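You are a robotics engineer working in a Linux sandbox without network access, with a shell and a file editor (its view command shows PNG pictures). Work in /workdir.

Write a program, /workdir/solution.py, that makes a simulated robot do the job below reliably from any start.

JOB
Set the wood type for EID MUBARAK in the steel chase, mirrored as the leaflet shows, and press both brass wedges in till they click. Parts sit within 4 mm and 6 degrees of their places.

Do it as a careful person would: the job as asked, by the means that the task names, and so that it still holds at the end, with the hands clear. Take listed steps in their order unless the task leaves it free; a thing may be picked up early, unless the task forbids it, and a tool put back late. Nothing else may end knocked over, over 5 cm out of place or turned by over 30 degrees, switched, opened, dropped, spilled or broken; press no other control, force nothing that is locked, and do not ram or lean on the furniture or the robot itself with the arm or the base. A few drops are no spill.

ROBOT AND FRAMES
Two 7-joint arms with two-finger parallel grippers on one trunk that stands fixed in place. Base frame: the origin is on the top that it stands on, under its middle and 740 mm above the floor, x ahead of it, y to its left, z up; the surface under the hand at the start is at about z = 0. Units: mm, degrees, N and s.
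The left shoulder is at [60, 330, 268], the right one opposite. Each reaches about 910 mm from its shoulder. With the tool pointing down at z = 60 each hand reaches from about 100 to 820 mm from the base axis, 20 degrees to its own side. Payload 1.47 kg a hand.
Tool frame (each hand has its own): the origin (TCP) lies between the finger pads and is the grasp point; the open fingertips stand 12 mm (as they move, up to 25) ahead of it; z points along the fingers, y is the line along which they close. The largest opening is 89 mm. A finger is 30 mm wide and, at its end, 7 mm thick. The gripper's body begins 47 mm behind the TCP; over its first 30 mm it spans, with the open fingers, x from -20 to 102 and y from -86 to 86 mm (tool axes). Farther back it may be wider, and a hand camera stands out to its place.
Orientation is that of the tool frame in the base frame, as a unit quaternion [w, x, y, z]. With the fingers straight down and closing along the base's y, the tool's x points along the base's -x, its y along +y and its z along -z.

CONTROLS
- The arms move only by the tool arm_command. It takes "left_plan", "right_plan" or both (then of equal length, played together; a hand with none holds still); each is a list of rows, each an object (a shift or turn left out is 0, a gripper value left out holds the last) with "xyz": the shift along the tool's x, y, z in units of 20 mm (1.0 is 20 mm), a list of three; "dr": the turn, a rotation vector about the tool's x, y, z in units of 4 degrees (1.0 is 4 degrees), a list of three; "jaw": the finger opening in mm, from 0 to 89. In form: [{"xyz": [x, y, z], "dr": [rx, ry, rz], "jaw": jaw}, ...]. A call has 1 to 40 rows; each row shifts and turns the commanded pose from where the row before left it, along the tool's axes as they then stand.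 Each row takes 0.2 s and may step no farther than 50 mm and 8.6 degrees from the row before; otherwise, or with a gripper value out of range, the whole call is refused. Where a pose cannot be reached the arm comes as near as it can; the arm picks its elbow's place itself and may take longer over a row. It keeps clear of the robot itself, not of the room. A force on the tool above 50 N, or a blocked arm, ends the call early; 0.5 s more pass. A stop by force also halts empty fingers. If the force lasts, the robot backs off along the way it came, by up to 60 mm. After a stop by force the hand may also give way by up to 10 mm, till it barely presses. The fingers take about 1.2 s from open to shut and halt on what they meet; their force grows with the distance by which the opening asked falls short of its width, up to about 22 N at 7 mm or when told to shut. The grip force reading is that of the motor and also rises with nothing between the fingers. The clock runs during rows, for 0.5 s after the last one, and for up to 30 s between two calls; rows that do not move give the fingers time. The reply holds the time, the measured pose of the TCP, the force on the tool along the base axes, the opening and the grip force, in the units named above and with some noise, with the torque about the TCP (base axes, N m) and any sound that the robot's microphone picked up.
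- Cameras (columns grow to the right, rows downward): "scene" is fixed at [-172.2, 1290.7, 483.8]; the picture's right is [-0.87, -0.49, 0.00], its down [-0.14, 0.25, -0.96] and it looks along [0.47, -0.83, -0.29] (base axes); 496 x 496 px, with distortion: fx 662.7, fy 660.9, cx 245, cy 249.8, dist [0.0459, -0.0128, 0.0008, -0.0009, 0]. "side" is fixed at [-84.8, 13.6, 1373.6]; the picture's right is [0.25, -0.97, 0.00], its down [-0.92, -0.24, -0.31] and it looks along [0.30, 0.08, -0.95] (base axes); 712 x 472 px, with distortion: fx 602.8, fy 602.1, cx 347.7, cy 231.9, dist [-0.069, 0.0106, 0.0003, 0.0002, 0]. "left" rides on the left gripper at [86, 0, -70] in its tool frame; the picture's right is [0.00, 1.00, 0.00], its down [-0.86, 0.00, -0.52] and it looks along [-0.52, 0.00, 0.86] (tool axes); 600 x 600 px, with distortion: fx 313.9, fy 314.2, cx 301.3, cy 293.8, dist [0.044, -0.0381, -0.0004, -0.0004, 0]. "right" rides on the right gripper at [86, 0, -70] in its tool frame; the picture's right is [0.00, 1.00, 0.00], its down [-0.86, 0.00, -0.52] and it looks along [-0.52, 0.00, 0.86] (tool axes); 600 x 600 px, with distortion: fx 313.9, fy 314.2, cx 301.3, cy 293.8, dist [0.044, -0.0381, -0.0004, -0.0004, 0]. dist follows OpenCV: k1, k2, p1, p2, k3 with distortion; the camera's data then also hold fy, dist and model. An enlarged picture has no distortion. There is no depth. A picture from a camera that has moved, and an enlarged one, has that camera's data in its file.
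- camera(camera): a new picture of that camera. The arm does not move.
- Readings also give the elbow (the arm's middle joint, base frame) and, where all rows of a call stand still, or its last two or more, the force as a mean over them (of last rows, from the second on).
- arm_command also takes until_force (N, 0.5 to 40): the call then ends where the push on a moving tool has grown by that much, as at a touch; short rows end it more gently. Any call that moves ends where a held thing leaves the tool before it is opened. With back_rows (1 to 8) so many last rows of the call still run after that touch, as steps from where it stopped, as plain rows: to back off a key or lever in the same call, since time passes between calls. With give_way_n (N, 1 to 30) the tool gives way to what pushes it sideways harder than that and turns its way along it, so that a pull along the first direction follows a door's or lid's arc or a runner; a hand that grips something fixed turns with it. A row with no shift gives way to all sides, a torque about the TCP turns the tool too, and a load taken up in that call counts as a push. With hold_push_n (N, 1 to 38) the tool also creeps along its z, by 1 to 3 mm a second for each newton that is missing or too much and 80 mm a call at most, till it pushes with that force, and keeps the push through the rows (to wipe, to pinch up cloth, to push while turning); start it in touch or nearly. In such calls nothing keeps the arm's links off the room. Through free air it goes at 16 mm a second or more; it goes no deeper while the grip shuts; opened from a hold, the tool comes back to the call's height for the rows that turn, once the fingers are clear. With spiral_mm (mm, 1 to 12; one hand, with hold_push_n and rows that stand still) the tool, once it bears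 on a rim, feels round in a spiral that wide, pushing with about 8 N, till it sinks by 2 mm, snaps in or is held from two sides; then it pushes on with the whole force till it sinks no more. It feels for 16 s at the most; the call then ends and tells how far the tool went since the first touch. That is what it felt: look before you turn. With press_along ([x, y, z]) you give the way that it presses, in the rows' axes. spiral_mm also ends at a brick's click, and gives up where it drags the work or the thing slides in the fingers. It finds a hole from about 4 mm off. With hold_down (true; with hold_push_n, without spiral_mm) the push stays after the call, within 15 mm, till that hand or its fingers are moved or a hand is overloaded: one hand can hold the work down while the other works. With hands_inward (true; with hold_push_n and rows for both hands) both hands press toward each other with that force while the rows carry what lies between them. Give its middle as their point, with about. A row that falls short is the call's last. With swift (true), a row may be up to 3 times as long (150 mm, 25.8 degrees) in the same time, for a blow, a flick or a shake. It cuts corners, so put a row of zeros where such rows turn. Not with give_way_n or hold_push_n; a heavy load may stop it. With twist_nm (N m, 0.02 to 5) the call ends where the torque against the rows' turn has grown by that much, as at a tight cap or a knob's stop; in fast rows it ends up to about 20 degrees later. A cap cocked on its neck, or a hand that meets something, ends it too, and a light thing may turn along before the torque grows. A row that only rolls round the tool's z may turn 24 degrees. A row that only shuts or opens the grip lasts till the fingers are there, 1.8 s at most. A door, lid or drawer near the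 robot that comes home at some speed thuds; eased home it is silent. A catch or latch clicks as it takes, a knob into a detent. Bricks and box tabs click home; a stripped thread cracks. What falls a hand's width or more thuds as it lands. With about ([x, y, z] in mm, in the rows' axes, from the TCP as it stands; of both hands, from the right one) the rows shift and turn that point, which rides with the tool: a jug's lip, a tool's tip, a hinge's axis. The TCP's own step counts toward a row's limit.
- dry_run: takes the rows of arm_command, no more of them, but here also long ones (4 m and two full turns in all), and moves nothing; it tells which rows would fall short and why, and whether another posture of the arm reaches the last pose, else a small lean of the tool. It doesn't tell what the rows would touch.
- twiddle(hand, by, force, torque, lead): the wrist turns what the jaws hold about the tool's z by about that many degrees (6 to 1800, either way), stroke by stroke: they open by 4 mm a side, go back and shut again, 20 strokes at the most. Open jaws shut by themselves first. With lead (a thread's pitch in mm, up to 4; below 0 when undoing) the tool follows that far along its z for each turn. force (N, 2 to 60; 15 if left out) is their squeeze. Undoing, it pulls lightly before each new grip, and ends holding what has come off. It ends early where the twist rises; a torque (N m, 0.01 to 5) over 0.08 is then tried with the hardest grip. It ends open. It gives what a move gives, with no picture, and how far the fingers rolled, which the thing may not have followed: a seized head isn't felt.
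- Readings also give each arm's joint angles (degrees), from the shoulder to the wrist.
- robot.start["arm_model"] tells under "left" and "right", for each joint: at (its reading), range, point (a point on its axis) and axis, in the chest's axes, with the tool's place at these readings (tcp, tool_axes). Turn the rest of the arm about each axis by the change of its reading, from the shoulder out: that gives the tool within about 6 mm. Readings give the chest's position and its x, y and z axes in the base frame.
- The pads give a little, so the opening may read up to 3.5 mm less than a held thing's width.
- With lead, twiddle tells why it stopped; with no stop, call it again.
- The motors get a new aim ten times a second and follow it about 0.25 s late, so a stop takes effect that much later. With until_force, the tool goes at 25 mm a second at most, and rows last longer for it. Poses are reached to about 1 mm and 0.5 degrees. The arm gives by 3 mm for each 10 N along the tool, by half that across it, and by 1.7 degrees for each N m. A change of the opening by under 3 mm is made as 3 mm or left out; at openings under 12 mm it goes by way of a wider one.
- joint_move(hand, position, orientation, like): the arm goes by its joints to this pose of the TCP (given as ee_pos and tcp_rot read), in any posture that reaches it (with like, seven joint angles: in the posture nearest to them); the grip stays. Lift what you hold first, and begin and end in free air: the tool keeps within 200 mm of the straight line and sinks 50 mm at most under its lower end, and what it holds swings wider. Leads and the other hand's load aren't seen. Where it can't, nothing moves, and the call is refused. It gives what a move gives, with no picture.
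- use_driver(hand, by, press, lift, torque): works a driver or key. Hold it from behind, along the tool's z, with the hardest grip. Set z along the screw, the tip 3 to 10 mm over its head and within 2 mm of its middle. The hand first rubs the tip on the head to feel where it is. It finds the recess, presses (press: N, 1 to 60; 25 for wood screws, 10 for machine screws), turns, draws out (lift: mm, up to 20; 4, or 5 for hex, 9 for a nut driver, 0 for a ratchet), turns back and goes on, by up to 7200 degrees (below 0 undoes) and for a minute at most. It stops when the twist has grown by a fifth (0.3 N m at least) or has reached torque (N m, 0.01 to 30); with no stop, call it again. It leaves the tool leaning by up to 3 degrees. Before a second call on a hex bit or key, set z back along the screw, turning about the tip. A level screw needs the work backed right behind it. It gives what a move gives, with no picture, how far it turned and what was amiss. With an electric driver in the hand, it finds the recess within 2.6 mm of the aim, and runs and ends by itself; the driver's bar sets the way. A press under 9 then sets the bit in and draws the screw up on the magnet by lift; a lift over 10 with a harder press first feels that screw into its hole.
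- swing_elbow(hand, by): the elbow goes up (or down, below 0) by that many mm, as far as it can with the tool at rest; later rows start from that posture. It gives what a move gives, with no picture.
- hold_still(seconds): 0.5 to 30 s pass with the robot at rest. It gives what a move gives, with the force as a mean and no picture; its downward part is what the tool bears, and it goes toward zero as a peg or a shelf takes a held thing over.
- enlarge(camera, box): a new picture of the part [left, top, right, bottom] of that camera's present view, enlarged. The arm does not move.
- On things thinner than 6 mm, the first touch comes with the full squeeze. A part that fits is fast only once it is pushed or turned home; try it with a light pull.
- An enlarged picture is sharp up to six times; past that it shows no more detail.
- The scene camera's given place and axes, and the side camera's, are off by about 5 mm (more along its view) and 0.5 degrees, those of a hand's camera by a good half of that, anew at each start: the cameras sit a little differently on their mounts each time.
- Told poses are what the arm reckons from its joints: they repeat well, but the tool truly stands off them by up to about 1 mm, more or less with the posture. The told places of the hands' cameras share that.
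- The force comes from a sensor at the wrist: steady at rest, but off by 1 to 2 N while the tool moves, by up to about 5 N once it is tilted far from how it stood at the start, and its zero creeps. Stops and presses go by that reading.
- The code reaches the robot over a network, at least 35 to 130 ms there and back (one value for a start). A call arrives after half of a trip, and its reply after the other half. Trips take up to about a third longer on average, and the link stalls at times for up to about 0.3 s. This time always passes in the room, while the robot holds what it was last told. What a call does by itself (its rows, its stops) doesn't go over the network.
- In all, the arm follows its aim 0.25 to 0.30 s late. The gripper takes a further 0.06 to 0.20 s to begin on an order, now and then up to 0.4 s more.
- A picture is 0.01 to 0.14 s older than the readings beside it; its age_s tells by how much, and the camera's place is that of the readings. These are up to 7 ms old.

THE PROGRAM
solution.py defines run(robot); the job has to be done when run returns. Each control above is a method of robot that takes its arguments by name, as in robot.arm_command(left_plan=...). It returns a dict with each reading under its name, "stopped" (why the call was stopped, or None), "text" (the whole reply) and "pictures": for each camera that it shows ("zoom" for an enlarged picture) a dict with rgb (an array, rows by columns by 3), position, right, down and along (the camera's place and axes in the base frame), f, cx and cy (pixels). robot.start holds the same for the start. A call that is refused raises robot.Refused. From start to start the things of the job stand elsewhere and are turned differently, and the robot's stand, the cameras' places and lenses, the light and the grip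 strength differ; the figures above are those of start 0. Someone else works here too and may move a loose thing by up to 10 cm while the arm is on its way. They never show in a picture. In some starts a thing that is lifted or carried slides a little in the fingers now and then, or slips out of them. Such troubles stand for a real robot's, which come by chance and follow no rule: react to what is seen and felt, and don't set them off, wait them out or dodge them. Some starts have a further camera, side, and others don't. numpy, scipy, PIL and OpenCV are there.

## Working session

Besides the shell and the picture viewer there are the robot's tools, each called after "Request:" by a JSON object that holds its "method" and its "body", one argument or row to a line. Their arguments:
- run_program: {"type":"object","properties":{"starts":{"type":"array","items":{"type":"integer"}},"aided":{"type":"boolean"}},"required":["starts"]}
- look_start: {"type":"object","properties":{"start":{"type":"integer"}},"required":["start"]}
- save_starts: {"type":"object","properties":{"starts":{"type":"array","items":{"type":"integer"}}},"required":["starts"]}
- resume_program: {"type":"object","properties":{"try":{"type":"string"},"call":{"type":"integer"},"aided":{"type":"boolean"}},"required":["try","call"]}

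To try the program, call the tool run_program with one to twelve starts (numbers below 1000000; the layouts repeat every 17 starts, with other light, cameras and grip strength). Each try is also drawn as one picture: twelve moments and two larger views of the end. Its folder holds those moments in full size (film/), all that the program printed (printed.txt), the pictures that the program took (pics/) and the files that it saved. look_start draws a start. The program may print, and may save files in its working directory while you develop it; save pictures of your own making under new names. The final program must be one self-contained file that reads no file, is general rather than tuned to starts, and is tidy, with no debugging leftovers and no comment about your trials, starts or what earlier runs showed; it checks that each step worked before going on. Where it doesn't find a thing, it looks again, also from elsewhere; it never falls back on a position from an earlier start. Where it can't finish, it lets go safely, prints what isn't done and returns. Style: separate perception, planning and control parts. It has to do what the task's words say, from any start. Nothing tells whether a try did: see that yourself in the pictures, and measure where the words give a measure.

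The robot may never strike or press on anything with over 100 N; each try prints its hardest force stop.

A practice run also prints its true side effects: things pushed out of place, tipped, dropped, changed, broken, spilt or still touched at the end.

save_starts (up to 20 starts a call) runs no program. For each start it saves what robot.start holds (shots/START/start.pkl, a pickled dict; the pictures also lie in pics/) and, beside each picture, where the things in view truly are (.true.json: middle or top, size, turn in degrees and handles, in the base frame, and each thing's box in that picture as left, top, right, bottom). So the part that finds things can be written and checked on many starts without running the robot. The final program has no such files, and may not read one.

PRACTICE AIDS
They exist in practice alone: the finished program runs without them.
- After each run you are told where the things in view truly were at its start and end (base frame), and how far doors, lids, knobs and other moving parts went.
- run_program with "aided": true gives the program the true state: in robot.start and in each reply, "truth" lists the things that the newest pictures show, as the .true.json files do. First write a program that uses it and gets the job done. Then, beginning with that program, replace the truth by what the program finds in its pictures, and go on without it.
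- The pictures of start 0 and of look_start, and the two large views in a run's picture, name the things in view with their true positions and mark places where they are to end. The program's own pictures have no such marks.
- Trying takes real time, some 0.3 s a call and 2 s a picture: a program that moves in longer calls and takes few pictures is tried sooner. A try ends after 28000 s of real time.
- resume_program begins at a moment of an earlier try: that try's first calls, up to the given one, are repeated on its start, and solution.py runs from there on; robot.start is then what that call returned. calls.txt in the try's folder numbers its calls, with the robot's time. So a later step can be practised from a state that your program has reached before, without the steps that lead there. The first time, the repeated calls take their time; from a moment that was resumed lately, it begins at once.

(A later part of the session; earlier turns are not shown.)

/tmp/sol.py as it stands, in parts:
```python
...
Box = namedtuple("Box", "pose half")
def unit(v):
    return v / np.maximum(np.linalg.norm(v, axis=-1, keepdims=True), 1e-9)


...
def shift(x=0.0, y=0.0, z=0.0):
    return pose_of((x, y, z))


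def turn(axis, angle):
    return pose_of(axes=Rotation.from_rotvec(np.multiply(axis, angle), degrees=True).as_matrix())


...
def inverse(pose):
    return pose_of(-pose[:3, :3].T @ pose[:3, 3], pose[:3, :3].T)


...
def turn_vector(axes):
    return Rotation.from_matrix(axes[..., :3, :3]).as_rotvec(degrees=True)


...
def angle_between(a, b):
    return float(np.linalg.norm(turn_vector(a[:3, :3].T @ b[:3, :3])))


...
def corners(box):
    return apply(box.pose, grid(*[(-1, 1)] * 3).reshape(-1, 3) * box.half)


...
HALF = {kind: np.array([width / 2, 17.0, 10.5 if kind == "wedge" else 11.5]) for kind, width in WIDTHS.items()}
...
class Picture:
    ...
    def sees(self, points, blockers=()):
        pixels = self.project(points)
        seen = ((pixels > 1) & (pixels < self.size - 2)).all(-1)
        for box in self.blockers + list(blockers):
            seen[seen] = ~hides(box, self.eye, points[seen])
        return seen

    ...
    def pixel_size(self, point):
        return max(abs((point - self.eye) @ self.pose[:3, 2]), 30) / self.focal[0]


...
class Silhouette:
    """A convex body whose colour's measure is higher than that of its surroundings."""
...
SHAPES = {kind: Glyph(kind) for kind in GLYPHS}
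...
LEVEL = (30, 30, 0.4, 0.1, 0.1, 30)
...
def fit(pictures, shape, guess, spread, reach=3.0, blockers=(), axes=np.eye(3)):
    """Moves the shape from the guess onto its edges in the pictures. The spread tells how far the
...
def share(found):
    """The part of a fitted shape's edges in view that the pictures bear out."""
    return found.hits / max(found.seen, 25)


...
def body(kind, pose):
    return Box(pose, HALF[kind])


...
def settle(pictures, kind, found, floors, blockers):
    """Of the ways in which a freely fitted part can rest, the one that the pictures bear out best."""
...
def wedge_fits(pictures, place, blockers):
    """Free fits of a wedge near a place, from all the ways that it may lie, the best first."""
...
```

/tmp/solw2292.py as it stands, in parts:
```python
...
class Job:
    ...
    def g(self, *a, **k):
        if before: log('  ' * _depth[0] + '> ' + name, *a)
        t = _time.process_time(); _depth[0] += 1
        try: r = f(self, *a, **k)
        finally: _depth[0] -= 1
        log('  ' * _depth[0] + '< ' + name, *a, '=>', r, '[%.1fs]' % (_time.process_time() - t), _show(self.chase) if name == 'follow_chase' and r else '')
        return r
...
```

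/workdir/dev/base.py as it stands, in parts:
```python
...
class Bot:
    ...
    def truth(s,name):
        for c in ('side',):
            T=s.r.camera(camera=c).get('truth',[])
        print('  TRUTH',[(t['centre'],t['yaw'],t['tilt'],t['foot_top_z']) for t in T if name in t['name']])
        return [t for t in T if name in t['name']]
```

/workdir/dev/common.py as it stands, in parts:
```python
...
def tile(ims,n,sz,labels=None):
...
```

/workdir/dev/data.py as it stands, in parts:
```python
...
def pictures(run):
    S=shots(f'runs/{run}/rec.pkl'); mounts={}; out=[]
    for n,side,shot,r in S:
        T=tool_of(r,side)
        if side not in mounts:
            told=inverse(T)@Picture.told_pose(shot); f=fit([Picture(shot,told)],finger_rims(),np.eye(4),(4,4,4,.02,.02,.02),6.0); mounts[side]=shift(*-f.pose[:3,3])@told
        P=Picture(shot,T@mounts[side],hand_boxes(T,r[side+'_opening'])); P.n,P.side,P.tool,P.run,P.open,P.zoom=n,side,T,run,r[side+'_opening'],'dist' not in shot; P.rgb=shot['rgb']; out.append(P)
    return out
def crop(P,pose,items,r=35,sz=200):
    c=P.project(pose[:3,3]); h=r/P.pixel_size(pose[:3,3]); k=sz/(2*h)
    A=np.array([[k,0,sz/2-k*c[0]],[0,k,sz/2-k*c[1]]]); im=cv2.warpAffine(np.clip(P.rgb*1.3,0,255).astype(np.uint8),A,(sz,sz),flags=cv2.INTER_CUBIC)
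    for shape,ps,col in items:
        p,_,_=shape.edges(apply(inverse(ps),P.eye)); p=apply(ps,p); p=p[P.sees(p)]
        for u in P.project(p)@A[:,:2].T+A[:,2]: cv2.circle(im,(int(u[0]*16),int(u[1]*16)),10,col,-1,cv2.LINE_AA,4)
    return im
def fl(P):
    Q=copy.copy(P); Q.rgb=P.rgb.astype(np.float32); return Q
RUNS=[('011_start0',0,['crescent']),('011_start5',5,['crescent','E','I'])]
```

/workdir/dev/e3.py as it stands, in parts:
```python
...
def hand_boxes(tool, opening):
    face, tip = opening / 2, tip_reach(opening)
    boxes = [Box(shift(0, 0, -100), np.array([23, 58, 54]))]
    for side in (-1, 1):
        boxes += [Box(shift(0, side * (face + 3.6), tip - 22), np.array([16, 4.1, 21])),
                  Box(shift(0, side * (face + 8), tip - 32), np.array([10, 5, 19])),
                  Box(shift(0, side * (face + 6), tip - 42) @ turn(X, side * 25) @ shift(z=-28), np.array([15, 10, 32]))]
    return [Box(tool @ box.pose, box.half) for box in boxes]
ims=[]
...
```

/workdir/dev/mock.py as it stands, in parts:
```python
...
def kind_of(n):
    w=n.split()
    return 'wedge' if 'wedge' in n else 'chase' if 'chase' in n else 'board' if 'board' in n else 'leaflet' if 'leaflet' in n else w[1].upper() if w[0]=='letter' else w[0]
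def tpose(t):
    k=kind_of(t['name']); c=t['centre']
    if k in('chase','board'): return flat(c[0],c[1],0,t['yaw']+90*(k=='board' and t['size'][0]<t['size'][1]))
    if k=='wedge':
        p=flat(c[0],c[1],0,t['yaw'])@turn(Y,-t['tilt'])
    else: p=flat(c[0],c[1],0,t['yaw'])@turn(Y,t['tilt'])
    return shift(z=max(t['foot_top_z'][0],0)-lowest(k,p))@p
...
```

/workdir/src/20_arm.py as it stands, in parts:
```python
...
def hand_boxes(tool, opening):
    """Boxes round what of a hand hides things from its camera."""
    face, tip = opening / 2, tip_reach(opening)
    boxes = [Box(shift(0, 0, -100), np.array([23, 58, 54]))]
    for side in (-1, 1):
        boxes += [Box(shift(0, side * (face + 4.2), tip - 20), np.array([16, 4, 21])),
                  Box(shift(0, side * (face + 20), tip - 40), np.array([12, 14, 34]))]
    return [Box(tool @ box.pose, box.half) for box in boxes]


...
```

View /tmp/a.png

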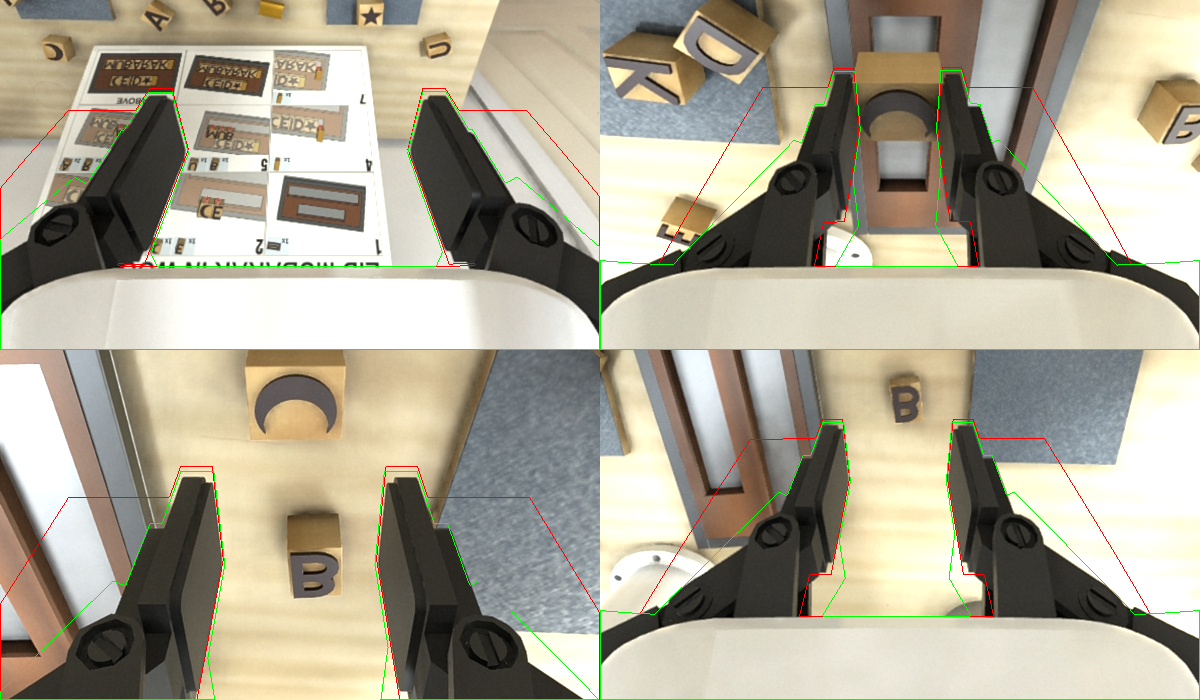

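```bash
cd /workdir && python3 - <<'EOF'
p='src/20_arm.py'; s=open(p).read()
a=s.index("        boxes += [Box(shift(0, side * (face + 4.2)"); b=s.index("    return [Box(tool")
s=s[:a]+'''        boxes += [Box(shift(0, side * (face + 3.6), tip - 22), np.array([16, 4.1, 21])),
                  Box(shift(0, side * (face + 8), tip - 32), np.array([10, 5, 19])),
                  Box(shift(0, side * (face + 7), tip - 44) @ turn(X, side * 25) @ shift(z=-28), np.array([15, 10, 32]))]
'''+s[b:]
open(p,'w').write(s)
EOF
cat > dev/e4.py <<'EOF'
from data import *
ims=[];labs=[]
for run,L,skip in RUNS:
    T=[(kind_of(t['name']),tpose(t),t['tilt']) for t in truth(L) if kind_of(t['name']) in HALF]; eyes=[]
    for P in pictures(run):
        P=fl(P)
        for j,(k,p,tilt) in enumerate(T):
            if k!='wedge' or P.pixel_size(p[:3,3])>.75 or not P.sees(corners(body(k,p))).all() or any(j==i and np.linalg.norm(P.eye-e)<40 for i,e in eyes): continue
            eyes.append((j,P.eye)); bl=[body(a,b) for a,b,_ in T if b is not p]
            F=wedge_fits([P],p[:3,3]+np.array([2,-2,3]),bl); f=F[0]; g=settle([P],'wedge',f,(0,8),bl)
            t=[fit([P],SHAPES['wedge'],p@turn(X,a),LEVEL,3.0,bl) for a in(0,180)]
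            print(L,P.n,'px %.2f'%P.pixel_size(p[:3,3]),'true-guess',['%.2f/%.2f'%(share(x),x.error) for x in t],'free %.2f/%.2f'%(share(f),f.error),'settled %.2f/%.2f'%(share(g),g.error),(g.pose-p)[:3,3],'ang %.0f %.0f'%(min(angle_between(g.pose,p@turn(Z,a)) for a in(0,180)),min(angle_between(g.pose,p@turn(X,180)@turn(Z,a)) for a in(0,180))))
            ims.append(crop(P,p,[(SHAPES[k],max(t,key=share).pose,(255,0,0)),(SHAPES[k],g.pose,(0,255,0))],26,200)); labs.append('%d %d'%(L,P.n))
wr('/tmp/a.png',tile(ims[:24],6,200,labs))
EOF
python3 dev/e4.py
```

```text
0 1 px 0.28 true-guess ['0.47/0.38', '0.43/0.40'] free 0.97/0.08 settled 0.71/0.19 [-0.54 -7.94 12.48] ang 96 84
0 2 px 0.28 true-guess ['0.55/0.30', '0.57/0.29'] free 0.99/0.05 settled 0.75/0.19 [ 1.37 -0.72  1.19] ang 169 11
0 12 px 0.30 true-guess ['0.52/0.32', '0.51/0.34'] free 0.98/0.08 settled 0.52/0.33 [-0.41 -0.27 -0.03] ang 1 179
0 31 px 0.28 true-guess ['0.49/0.34', '0.48/0.37'] free 0.79/0.18 settled 0.49/0.34 [-0.02 -1.82 -0.02] ang 1 179
0 35 px 0.28 true-guess ['0.47/0.37', '0.51/0.36'] free 0.93/0.10 settled 0.50/0.36 [ 0.75 -0.57 -0.04] ang 3 177
0 48 px 0.30 true-guess ['0.44/0.39', '0.42/0.40'] free 0.88/0.13 settled 0.80/0.18 [-0.04 -1.27  1.6 ] ang 16 172
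0 51 px 0.31 true-guess ['0.41/0.39', '0.37/0.42'] free 0.91/0.16 settled 0.46/0.34 [-0.52  0.42 -0.01] ang 0 180
0 109 px 0.69 true-guess ['0.69/0.45', '0.64/0.51'] free 0.89/0.26 settled 0.85/0.29 [ 0.62 -1.58  1.15] ang 8 174
5 1 px 0.30 true-guess ['0.54/0.31', '0.51/0.36'] free 0.99/0.07 settled 0.52/0.31 [ 0.16 -0.27 -0.02] ang 0 180
5 2 px 0.29 true-guess ['0.47/0.37', '0.41/0.39'] free 0.79/0.19 settled 0.84/0.17 [ 2.6  -9.12 17.46] ang 108 78
5 7 px 0.28 true-guess ['0.43/0.38', '0.44/0.39'] free 0.86/0.14 settled 0.86/0.15 [-0.41 -2.55  8.55] ang 78 104
5 16 px 0.31 true-guess ['0.48/0.37', '0.53/0.35'] free 0.99/0.08 settled 0.79/0.18 [ 1.72 -0.62  0.55] ang 165 15
5 21 px 0.28 true-guess ['0.35/0.40', '0.34/0.41'] free 0.83/0.16 settled 0.67/0.24 [0.12 0.7  7.49] ang 110 71
5 30 px 0.35 true-guess ['0.48/0.38', '0.47/0.37'] free 0.90/0.13 settled 0.48/0.38 [ 0.7   1.39 -0.08] ang 2 178
5 40 px 0.63 true-guess ['0.72/0.41', '0.60/0.49'] free 0.98/0.13 settled 0.72/0.41 [-0.64 -1.56 -0.18] ang 3 177
5 282 px 0.72 true-guess ['0.50/0.60', '0.62/0.55'] free 0.96/0.17 settled 0.79/0.35 [-2.15 -0.48  0.44] ang 14 166
5 286 px 0.72 true-guess ['0.69/0.49', '0.72/0.48'] free 0.99/0.13 settled 0.69/0.49 [-1.7  -0.12 -0.05] ang 2 178
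5 295 px 0.30 true-guess ['0.44/0.36', '0.48/0.35'] free 0.84/0.16 settled 0.69/0.22 [ 1.7  -0.99  5.44] ang 98 82
5 307 px 0.28 true-guess ['0.48/0.35', '0.48/0.37'] free 0.81/0.17 settled 0.61/0.30 [-0.34 -5.88 12.  ] ang 168 20
5 321 px 0.31 true-guess ['0.44/0.39', '0.44/0.37'] free 0.87/0.12 settled 0.76/0.21 [-0.8   0.79  0.88] ang 16 166
5 325 px 0.75 true-guess ['0.47/0.69', '0.48/0.69'] free 0.95/0.20 settled 0.64/0.46 [-1.28  0.2   7.38] ang 76 104
5 331 px 0.31 true-guess ['0.39/0.39', '0.51/0.36'] free 0.93/0.13 settled 0.68/0.25 [0.76 0.77 8.56] ang 109 71
5 340 px 0.71 true-guess ['0.48/0.70', '0.31/0.80'] free 0.79/0.37 settled 0.75/0.35 [ 4.37  4.8  20.11] ang 109 119
5 348 px 0.71 true-guess ['0.67/0.47', '0.89/0.33'] free 1.00/0.09 settled 0.85/0.26 [-0.11  0.3   0.33] ang 14 166
5 357 px 0.29 true-guess ['0.53/0.31', '0.49/0.35'] free 0.92/0.09 settled 0.84/0.16 [-1.39  2.17  0.92] ang 14 168
```

View /tmp/a.png

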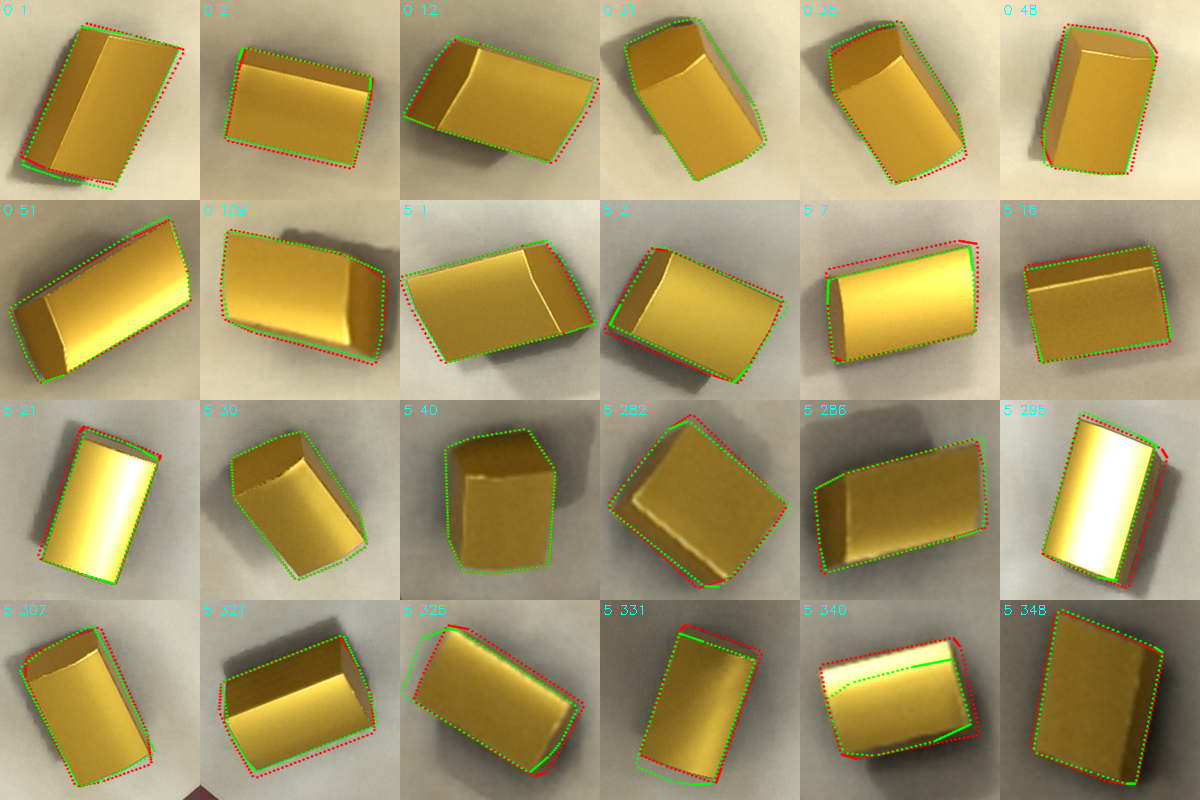

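```bash
cd /workdir && cat > dev/e5.py <<'EOF'
from data import *
from scipy.optimize import minimize
cases=[]
for run,L,skip in RUNS:
    T=[(kind_of(t['name']),tpose(t),t['tilt']) for t in truth(L) if kind_of(t['name']) in HALF]; eyes=[]
    for P in pictures(run):
        for j,(k,p,tilt) in enumerate(T):
            if k!='wedge' or P.pixel_size(p[:3,3])>.5 or not P.sees(corners(body(k,p))).all() or any(j==i and np.linalg.norm(P.eye-e)<40 for i,e in eyes): continue
            eyes.append((j,P.eye)); cases.append((fl(P),p,(L,j)))
def shape(d):
    hx,hy,hz,zk,tx=d
    return Silhouette(yellowness,.2,1.2,np.array([(s*x,y,z) for s in(-1,1) for y in(-hy,hy) for x,z in((hx,hz),(hx,zk),(tx,-hz))]))
def fits(d):
    S=shape(d); return [[fit([P],S,shift(z=d[0]-7.5)@p@turn(X,a),(30,30,.1,.05,.05,30),3.0) for a in(0,180)] for P,p,_ in cases]
def cost(d): return np.mean([min(f.error for f in F) for F in fits(d)])
d=np.array([7.5,17,10.5,-3.5,5.5]); c=cost(d); print(c)
for step in(.5,.25,.25,.12):
    for k in range(5):
        for sg in(1,-1):
            while True:
                e=d.copy(); e[k]+=sg*step*(3 if k==3 else 1); ce=cost(e)
                if ce<c: d,c=e,ce
                else: break
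    print(d,c)
for (P,p,key),F in zip(cases,fits(d)): print(key,P.n,['%.2f/%.2f'%(share(f),f.error) for f in F],(F[0].pose-p)[:2,3])
EOF
python3 dev/e5.py
```

```text
0.3561779430349635
[ 5.5 17.  10.5 -0.5  5.5] 0.2832537931516906
[ 5.5  16.75 10.5  -0.5   5.75] 0.2754042588326977
[ 5.25 16.75 10.5  -0.5   6.  ] 0.27358812598461796
[ 5.13 16.75 10.38 -0.5   6.48] 0.241222539586592
(0, 12) 1 ['0.89/0.15', '0.95/0.11'] [1.86 1.03]
(0, 13) 2 ['0.98/0.08', '0.98/0.07'] [ 3.19 -0.9 ]
(0, 13) 12 ['0.73/0.24', '0.76/0.24'] [0.3  0.84]
(0, 13) 31 ['0.57/0.31', '0.53/0.34'] [2.66 2.31]
(0, 13) 35 ['0.71/0.23', '0.67/0.26'] [3.49 3.08]
(0, 12) 48 ['0.68/0.28', '0.73/0.23'] [ 1.05 -0.52]
(0, 13) 51 ['0.46/0.35', '0.48/0.34'] [-1.08 -0.49]
(0, 13) 110 ['0.50/0.35', '0.55/0.33'] [ 1.36 -0.98]
(5, 13) 1 ['0.75/0.24', '0.74/0.24'] [ 0.72 -1.3 ]
(5, 12) 2 ['0.51/0.33', '0.55/0.33'] [3.92 0.13]
(5, 13) 7 ['0.51/0.36', '0.60/0.34'] [0.94 0.37]
(5, 13) 16 ['0.99/0.09', '0.99/0.08'] [ 3.11 -0.64]
(5, 12) 21 ['0.62/0.32', '0.56/0.34'] [0.4 2.6]
(5, 13) 30 ['0.51/0.35', '0.65/0.25'] [1.9  2.45]
(5, 13) 53 ['0.58/0.39', '0.73/0.26'] [ 1.81 -2.19]
(5, 13) 283 ['0.80/0.18', '0.81/0.17'] [ 0.96 -2.56]
(5, 12) 295 ['0.61/0.31', '0.64/0.29'] [ 0.37 -1.07]
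(5, 12) 307 ['0.51/0.36', '0.59/0.33'] [ 4.58 -0.73]
(5, 12) 321 ['0.76/0.21', '0.84/0.16'] [-1.29  2.03]
(5, 12) 331 ['0.68/0.24', '0.67/0.26'] [0.68 2.03]
(5, 13) 342 ['0.38/0.40', '0.37/0.40'] [-1.47 -1.99]
(5, 12) 349 ['0.99/0.09', '0.98/0.07'] [2.28 0.28]
(5, 13) 357 ['0.70/0.23', '0.78/0.19'] [-2.66  3.26]
```

```bash
cd /workdir && cat > dev/e6.py <<'EOF'
from data import *
exec(open('dev/e5.py').read().split('def shape')[0])
ims=[]
for P,p,key in cases:
    F=[fit([P],SHAPES['wedge'],p@turn(X,a),(30,30,30,15,15,30),3.0) for a in(0,180)]; F=[fit([P],SHAPES['wedge'],f.pose,(30,30,30,15,15,30),2.0) for f in F]; ray=unit(p[:3,3]-P.eye); D=np.linalg.norm(p[:3,3]-P.eye)
    print(key,P.n,'D %.0f'%D,*['| %.2f/%.2f scale %.3f rot %s'%(share(f),f.error,1-(f.pose-p)[:3,3]@ray/D,turn_vector(inverse(p@turn(X,a))@f.pose).round()) for f,a in zip(F,(0,180))])
    if P.n in(12,35,321,30): ims.append(crop(P,p,[(SHAPES['wedge'],min(F,key=lambda f:f.error).pose,(255,0,0))],22,500))
wr('/tmp/a.png',tile(ims,2,500))
EOF
python3 dev/e6.py
```

```text
(0, 12) 1 D 479 | 0.92/0.09 scale 0.957 rot [ 1. -5. -2.] | 0.93/0.11 scale 0.982 rot [-1. 13. -2.]
(0, 13) 2 D 459 | 1.00/0.05 scale 0.981 rot [-0.  8.  0.] | 0.99/0.05 scale 0.982 rot [-0. -7. -0.]
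(0, 13) 12 D 499 | 0.94/0.12 scale 0.956 rot [-0.  0.  5.] | 0.81/0.20 scale 0.961 rot [-0.  1. -4.]
(0, 13) 31 D 535 | 0.80/0.16 scale 0.960 rot [0. 0. 2.] | 0.55/0.32 scale 0.990 rot [-1. -8.  2.]
(0, 13) 35 D 453 | 0.93/0.10 scale 0.955 rot [1. 0. 3.] | 0.68/0.25 scale 0.986 rot [-1. -6.  2.]
(0, 12) 48 D 370 | 0.90/0.12 scale 0.972 rot [ 1. -3. -2.] | 0.77/0.18 scale 0.980 rot [-2.  6. -6.]
(0, 13) 51 D 381 | 0.90/0.16 scale 0.963 rot [-1. -4. -1.] | 0.76/0.22 scale 0.946 rot [0. 5. 5.]
(0, 13) 110 D 321 | 0.67/0.26 scale 0.960 rot [-1. 10. -1.] | 0.76/0.22 scale 0.988 rot [-1. -7.  2.]
(5, 13) 1 D 480 | 0.99/0.07 scale 0.965 rot [-0. -0. -2.] | 0.84/0.15 scale 0.968 rot [-0.  1.  2.]
(5, 12) 2 D 443 | 0.76/0.19 scale 0.969 rot [-0. -1. -0.] | 0.79/0.19 scale 0.962 rot [-1.  4. -5.]
(5, 13) 7 D 405 | 0.82/0.20 scale 0.962 rot [-1.  8. -3.] | 0.73/0.24 scale 0.986 rot [ 0. -3. -4.]
(5, 13) 16 D 437 | 0.99/0.08 scale 0.973 rot [  0. -10.   0.] | 0.99/0.08 scale 0.978 rot [-0. 10.  1.]
(5, 12) 21 D 369 | 0.90/0.12 scale 0.944 rot [-1.  1.  4.] | 0.85/0.13 scale 0.945 rot [-1. -0. -6.]
(5, 13) 30 D 236 | 0.90/0.13 scale 0.957 rot [1. 1. 2.] | 0.68/0.25 scale 0.986 rot [-1. -5.  2.]
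(5, 13) 53 D 251 | 0.95/0.12 scale 0.952 rot [-1. -1. -3.] | 0.73/0.27 scale 0.987 rot [ 1. -6. -1.]
(5, 13) 283 D 297 | 0.88/0.14 scale 0.969 rot [2. 6. 4.] | 0.85/0.16 scale 0.971 rot [-2. -5.  5.]
(5, 12) 295 D 334 | 0.67/0.23 scale 0.970 rot [-0. -1. -0.] | 0.80/0.15 scale 0.924 rot [ 0. 14.  5.]
(5, 12) 307 D 373 | 0.78/0.19 scale 0.976 rot [-1.  2. -2.] | 0.79/0.18 scale 0.981 rot [-1. -9.  3.]
(5, 12) 321 D 316 | 0.86/0.13 scale 0.979 rot [-2. 11.  3.] | 0.80/0.17 scale 0.987 rot [ -3. -13.  -3.]
(5, 12) 331 D 251 | 0.80/0.18 scale 0.953 rot [-1. -0. -5.] | 0.92/0.13 scale 0.941 rot [-0. -6. -8.]
(5, 13) 342 D 251 | 0.59/0.31 scale 0.946 rot [ 0. -9. -6.] | 0.55/0.32 scale 0.926 rot [0. 8. 3.]
(5, 12) 349 D 274 | 1.00/0.06 scale 0.975 rot [-0.  8.  1.] | 1.00/0.05 scale 0.978 rot [ 0. -7. -1.]
(5, 13) 357 D 322 | 0.92/0.09 scale 0.982 rot [-2.  9.  3.] | 0.88/0.13 scale 0.992 rot [ -3. -12.  -3.]
```

View /tmp/a.png

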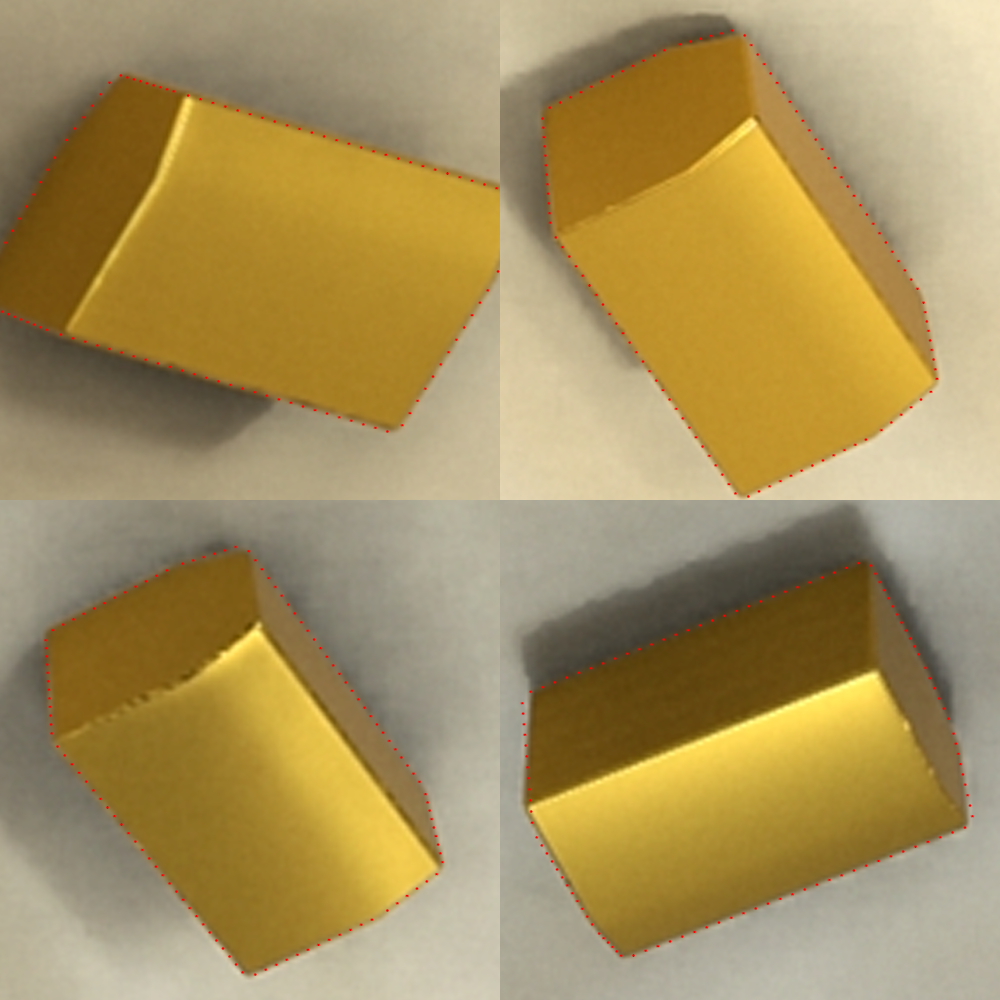

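```bash
cd /workdir && cat > dev/e7.py <<'EOF'
from data import *
exec(open('dev/e5.py').read().split('def fits')[0])
def fits(d,A=(0,)):
    S=shape(d); return [[fit([P],S,p@turn(X,a),(30,30,.1,.05,.05,30),3.0) for a in A] for P,p,_ in cases]
def cost(d): return np.mean([min(f.error for f in F) for F in fits(d)])
d=np.array([7.3,16.7,10.3,-2.5,4.2]); c=cost(d); print(c)
for step in(.3,.3,.15,.15,.08):
    for k in (4,3,1,2,0):
        for sg in(1,-1):
            while True:
                e=d.copy(); e[k]+=sg*step*(3 if k==3 else 1); ce=cost(e)
                if ce<c: d,c=e,ce
                else: break
    print(d,c)
for (P,p,key),F in zip(cases,fits(d,(0,180))): print(key,P.n,['%.2f/%.2f'%(share(f),f.error) for f in F],(F[0].pose-p)[:2,3])
EOF
python3 dev/e7.py
```

```text
0.1871501712978407
[ 7.3 16.7 10.3 -3.4  4.2] 0.18250387572220444
[ 7.3 16.7 10.3 -3.4  4.2] 0.18250387572220444
[ 7.3  16.7  10.15 -3.85  4.2 ] 0.17558503264606104
[ 7.3  16.7  10.15 -2.95  4.65] 0.15182846654079327
[ 7.3  16.62 10.15 -2.71  4.73] 0.1496673105102341
(0, 12) 1 ['0.99/0.06', '0.93/0.14'] [1.45 0.82]
(0, 13) 2 ['0.99/0.07', '0.98/0.10'] [ 1.19 -0.41]
(0, 13) 12 ['0.97/0.10', '0.79/0.21'] [0.07 0.16]
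(0, 13) 31 ['0.81/0.16', '0.50/0.35'] [ 0.57 -1.36]
(0, 13) 35 ['0.94/0.09', '0.62/0.28'] [ 1.03 -0.2 ]
(0, 12) 48 ['0.95/0.07', '0.68/0.27'] [ 0.54 -0.46]
(0, 13) 51 ['0.71/0.21', '0.53/0.32'] [-1.15  0.05]
(0, 13) 110 ['0.80/0.17', '0.55/0.33'] [ 0.3  -1.36]
(5, 13) 1 ['1.00/0.06', '0.81/0.17'] [ 0.6  -0.69]
(5, 12) 2 ['0.75/0.19', '0.59/0.30'] [ 3.61 -0.27]
(5, 13) 7 ['0.68/0.27', '0.58/0.33'] [ 0.49 -0.17]
(5, 13) 16 ['0.99/0.08', '0.99/0.09'] [ 0.31 -1.09]
(5, 12) 21 ['0.62/0.29', '0.64/0.29'] [0.03 2.04]
(5, 13) 30 ['0.91/0.12', '0.62/0.30'] [0.65 0.72]
(5, 13) 53 ['0.95/0.10', '0.65/0.33'] [-0.24 -1.58]
(5, 13) 283 ['0.95/0.09', '0.73/0.23'] [-1.47 -1.67]
(5, 12) 295 ['0.67/0.24', '0.62/0.29'] [ 0.26 -1.27]
(5, 12) 307 ['0.80/0.18', '0.55/0.33'] [ 3.6  -0.88]
(5, 12) 321 ['0.93/0.08', '0.73/0.26'] [-1.07  1.62]
(5, 12) 331 ['0.79/0.23', '0.75/0.22'] [0.21 0.9 ]
(5, 13) 342 ['0.37/0.40', '0.38/0.41'] [-1.28 -1.68]
(5, 12) 349 ['0.99/0.06', '0.99/0.08'] [0.18 0.93]
(5, 13) 357 ['0.92/0.11', '0.81/0.20'] [-2.14  2.58]
```

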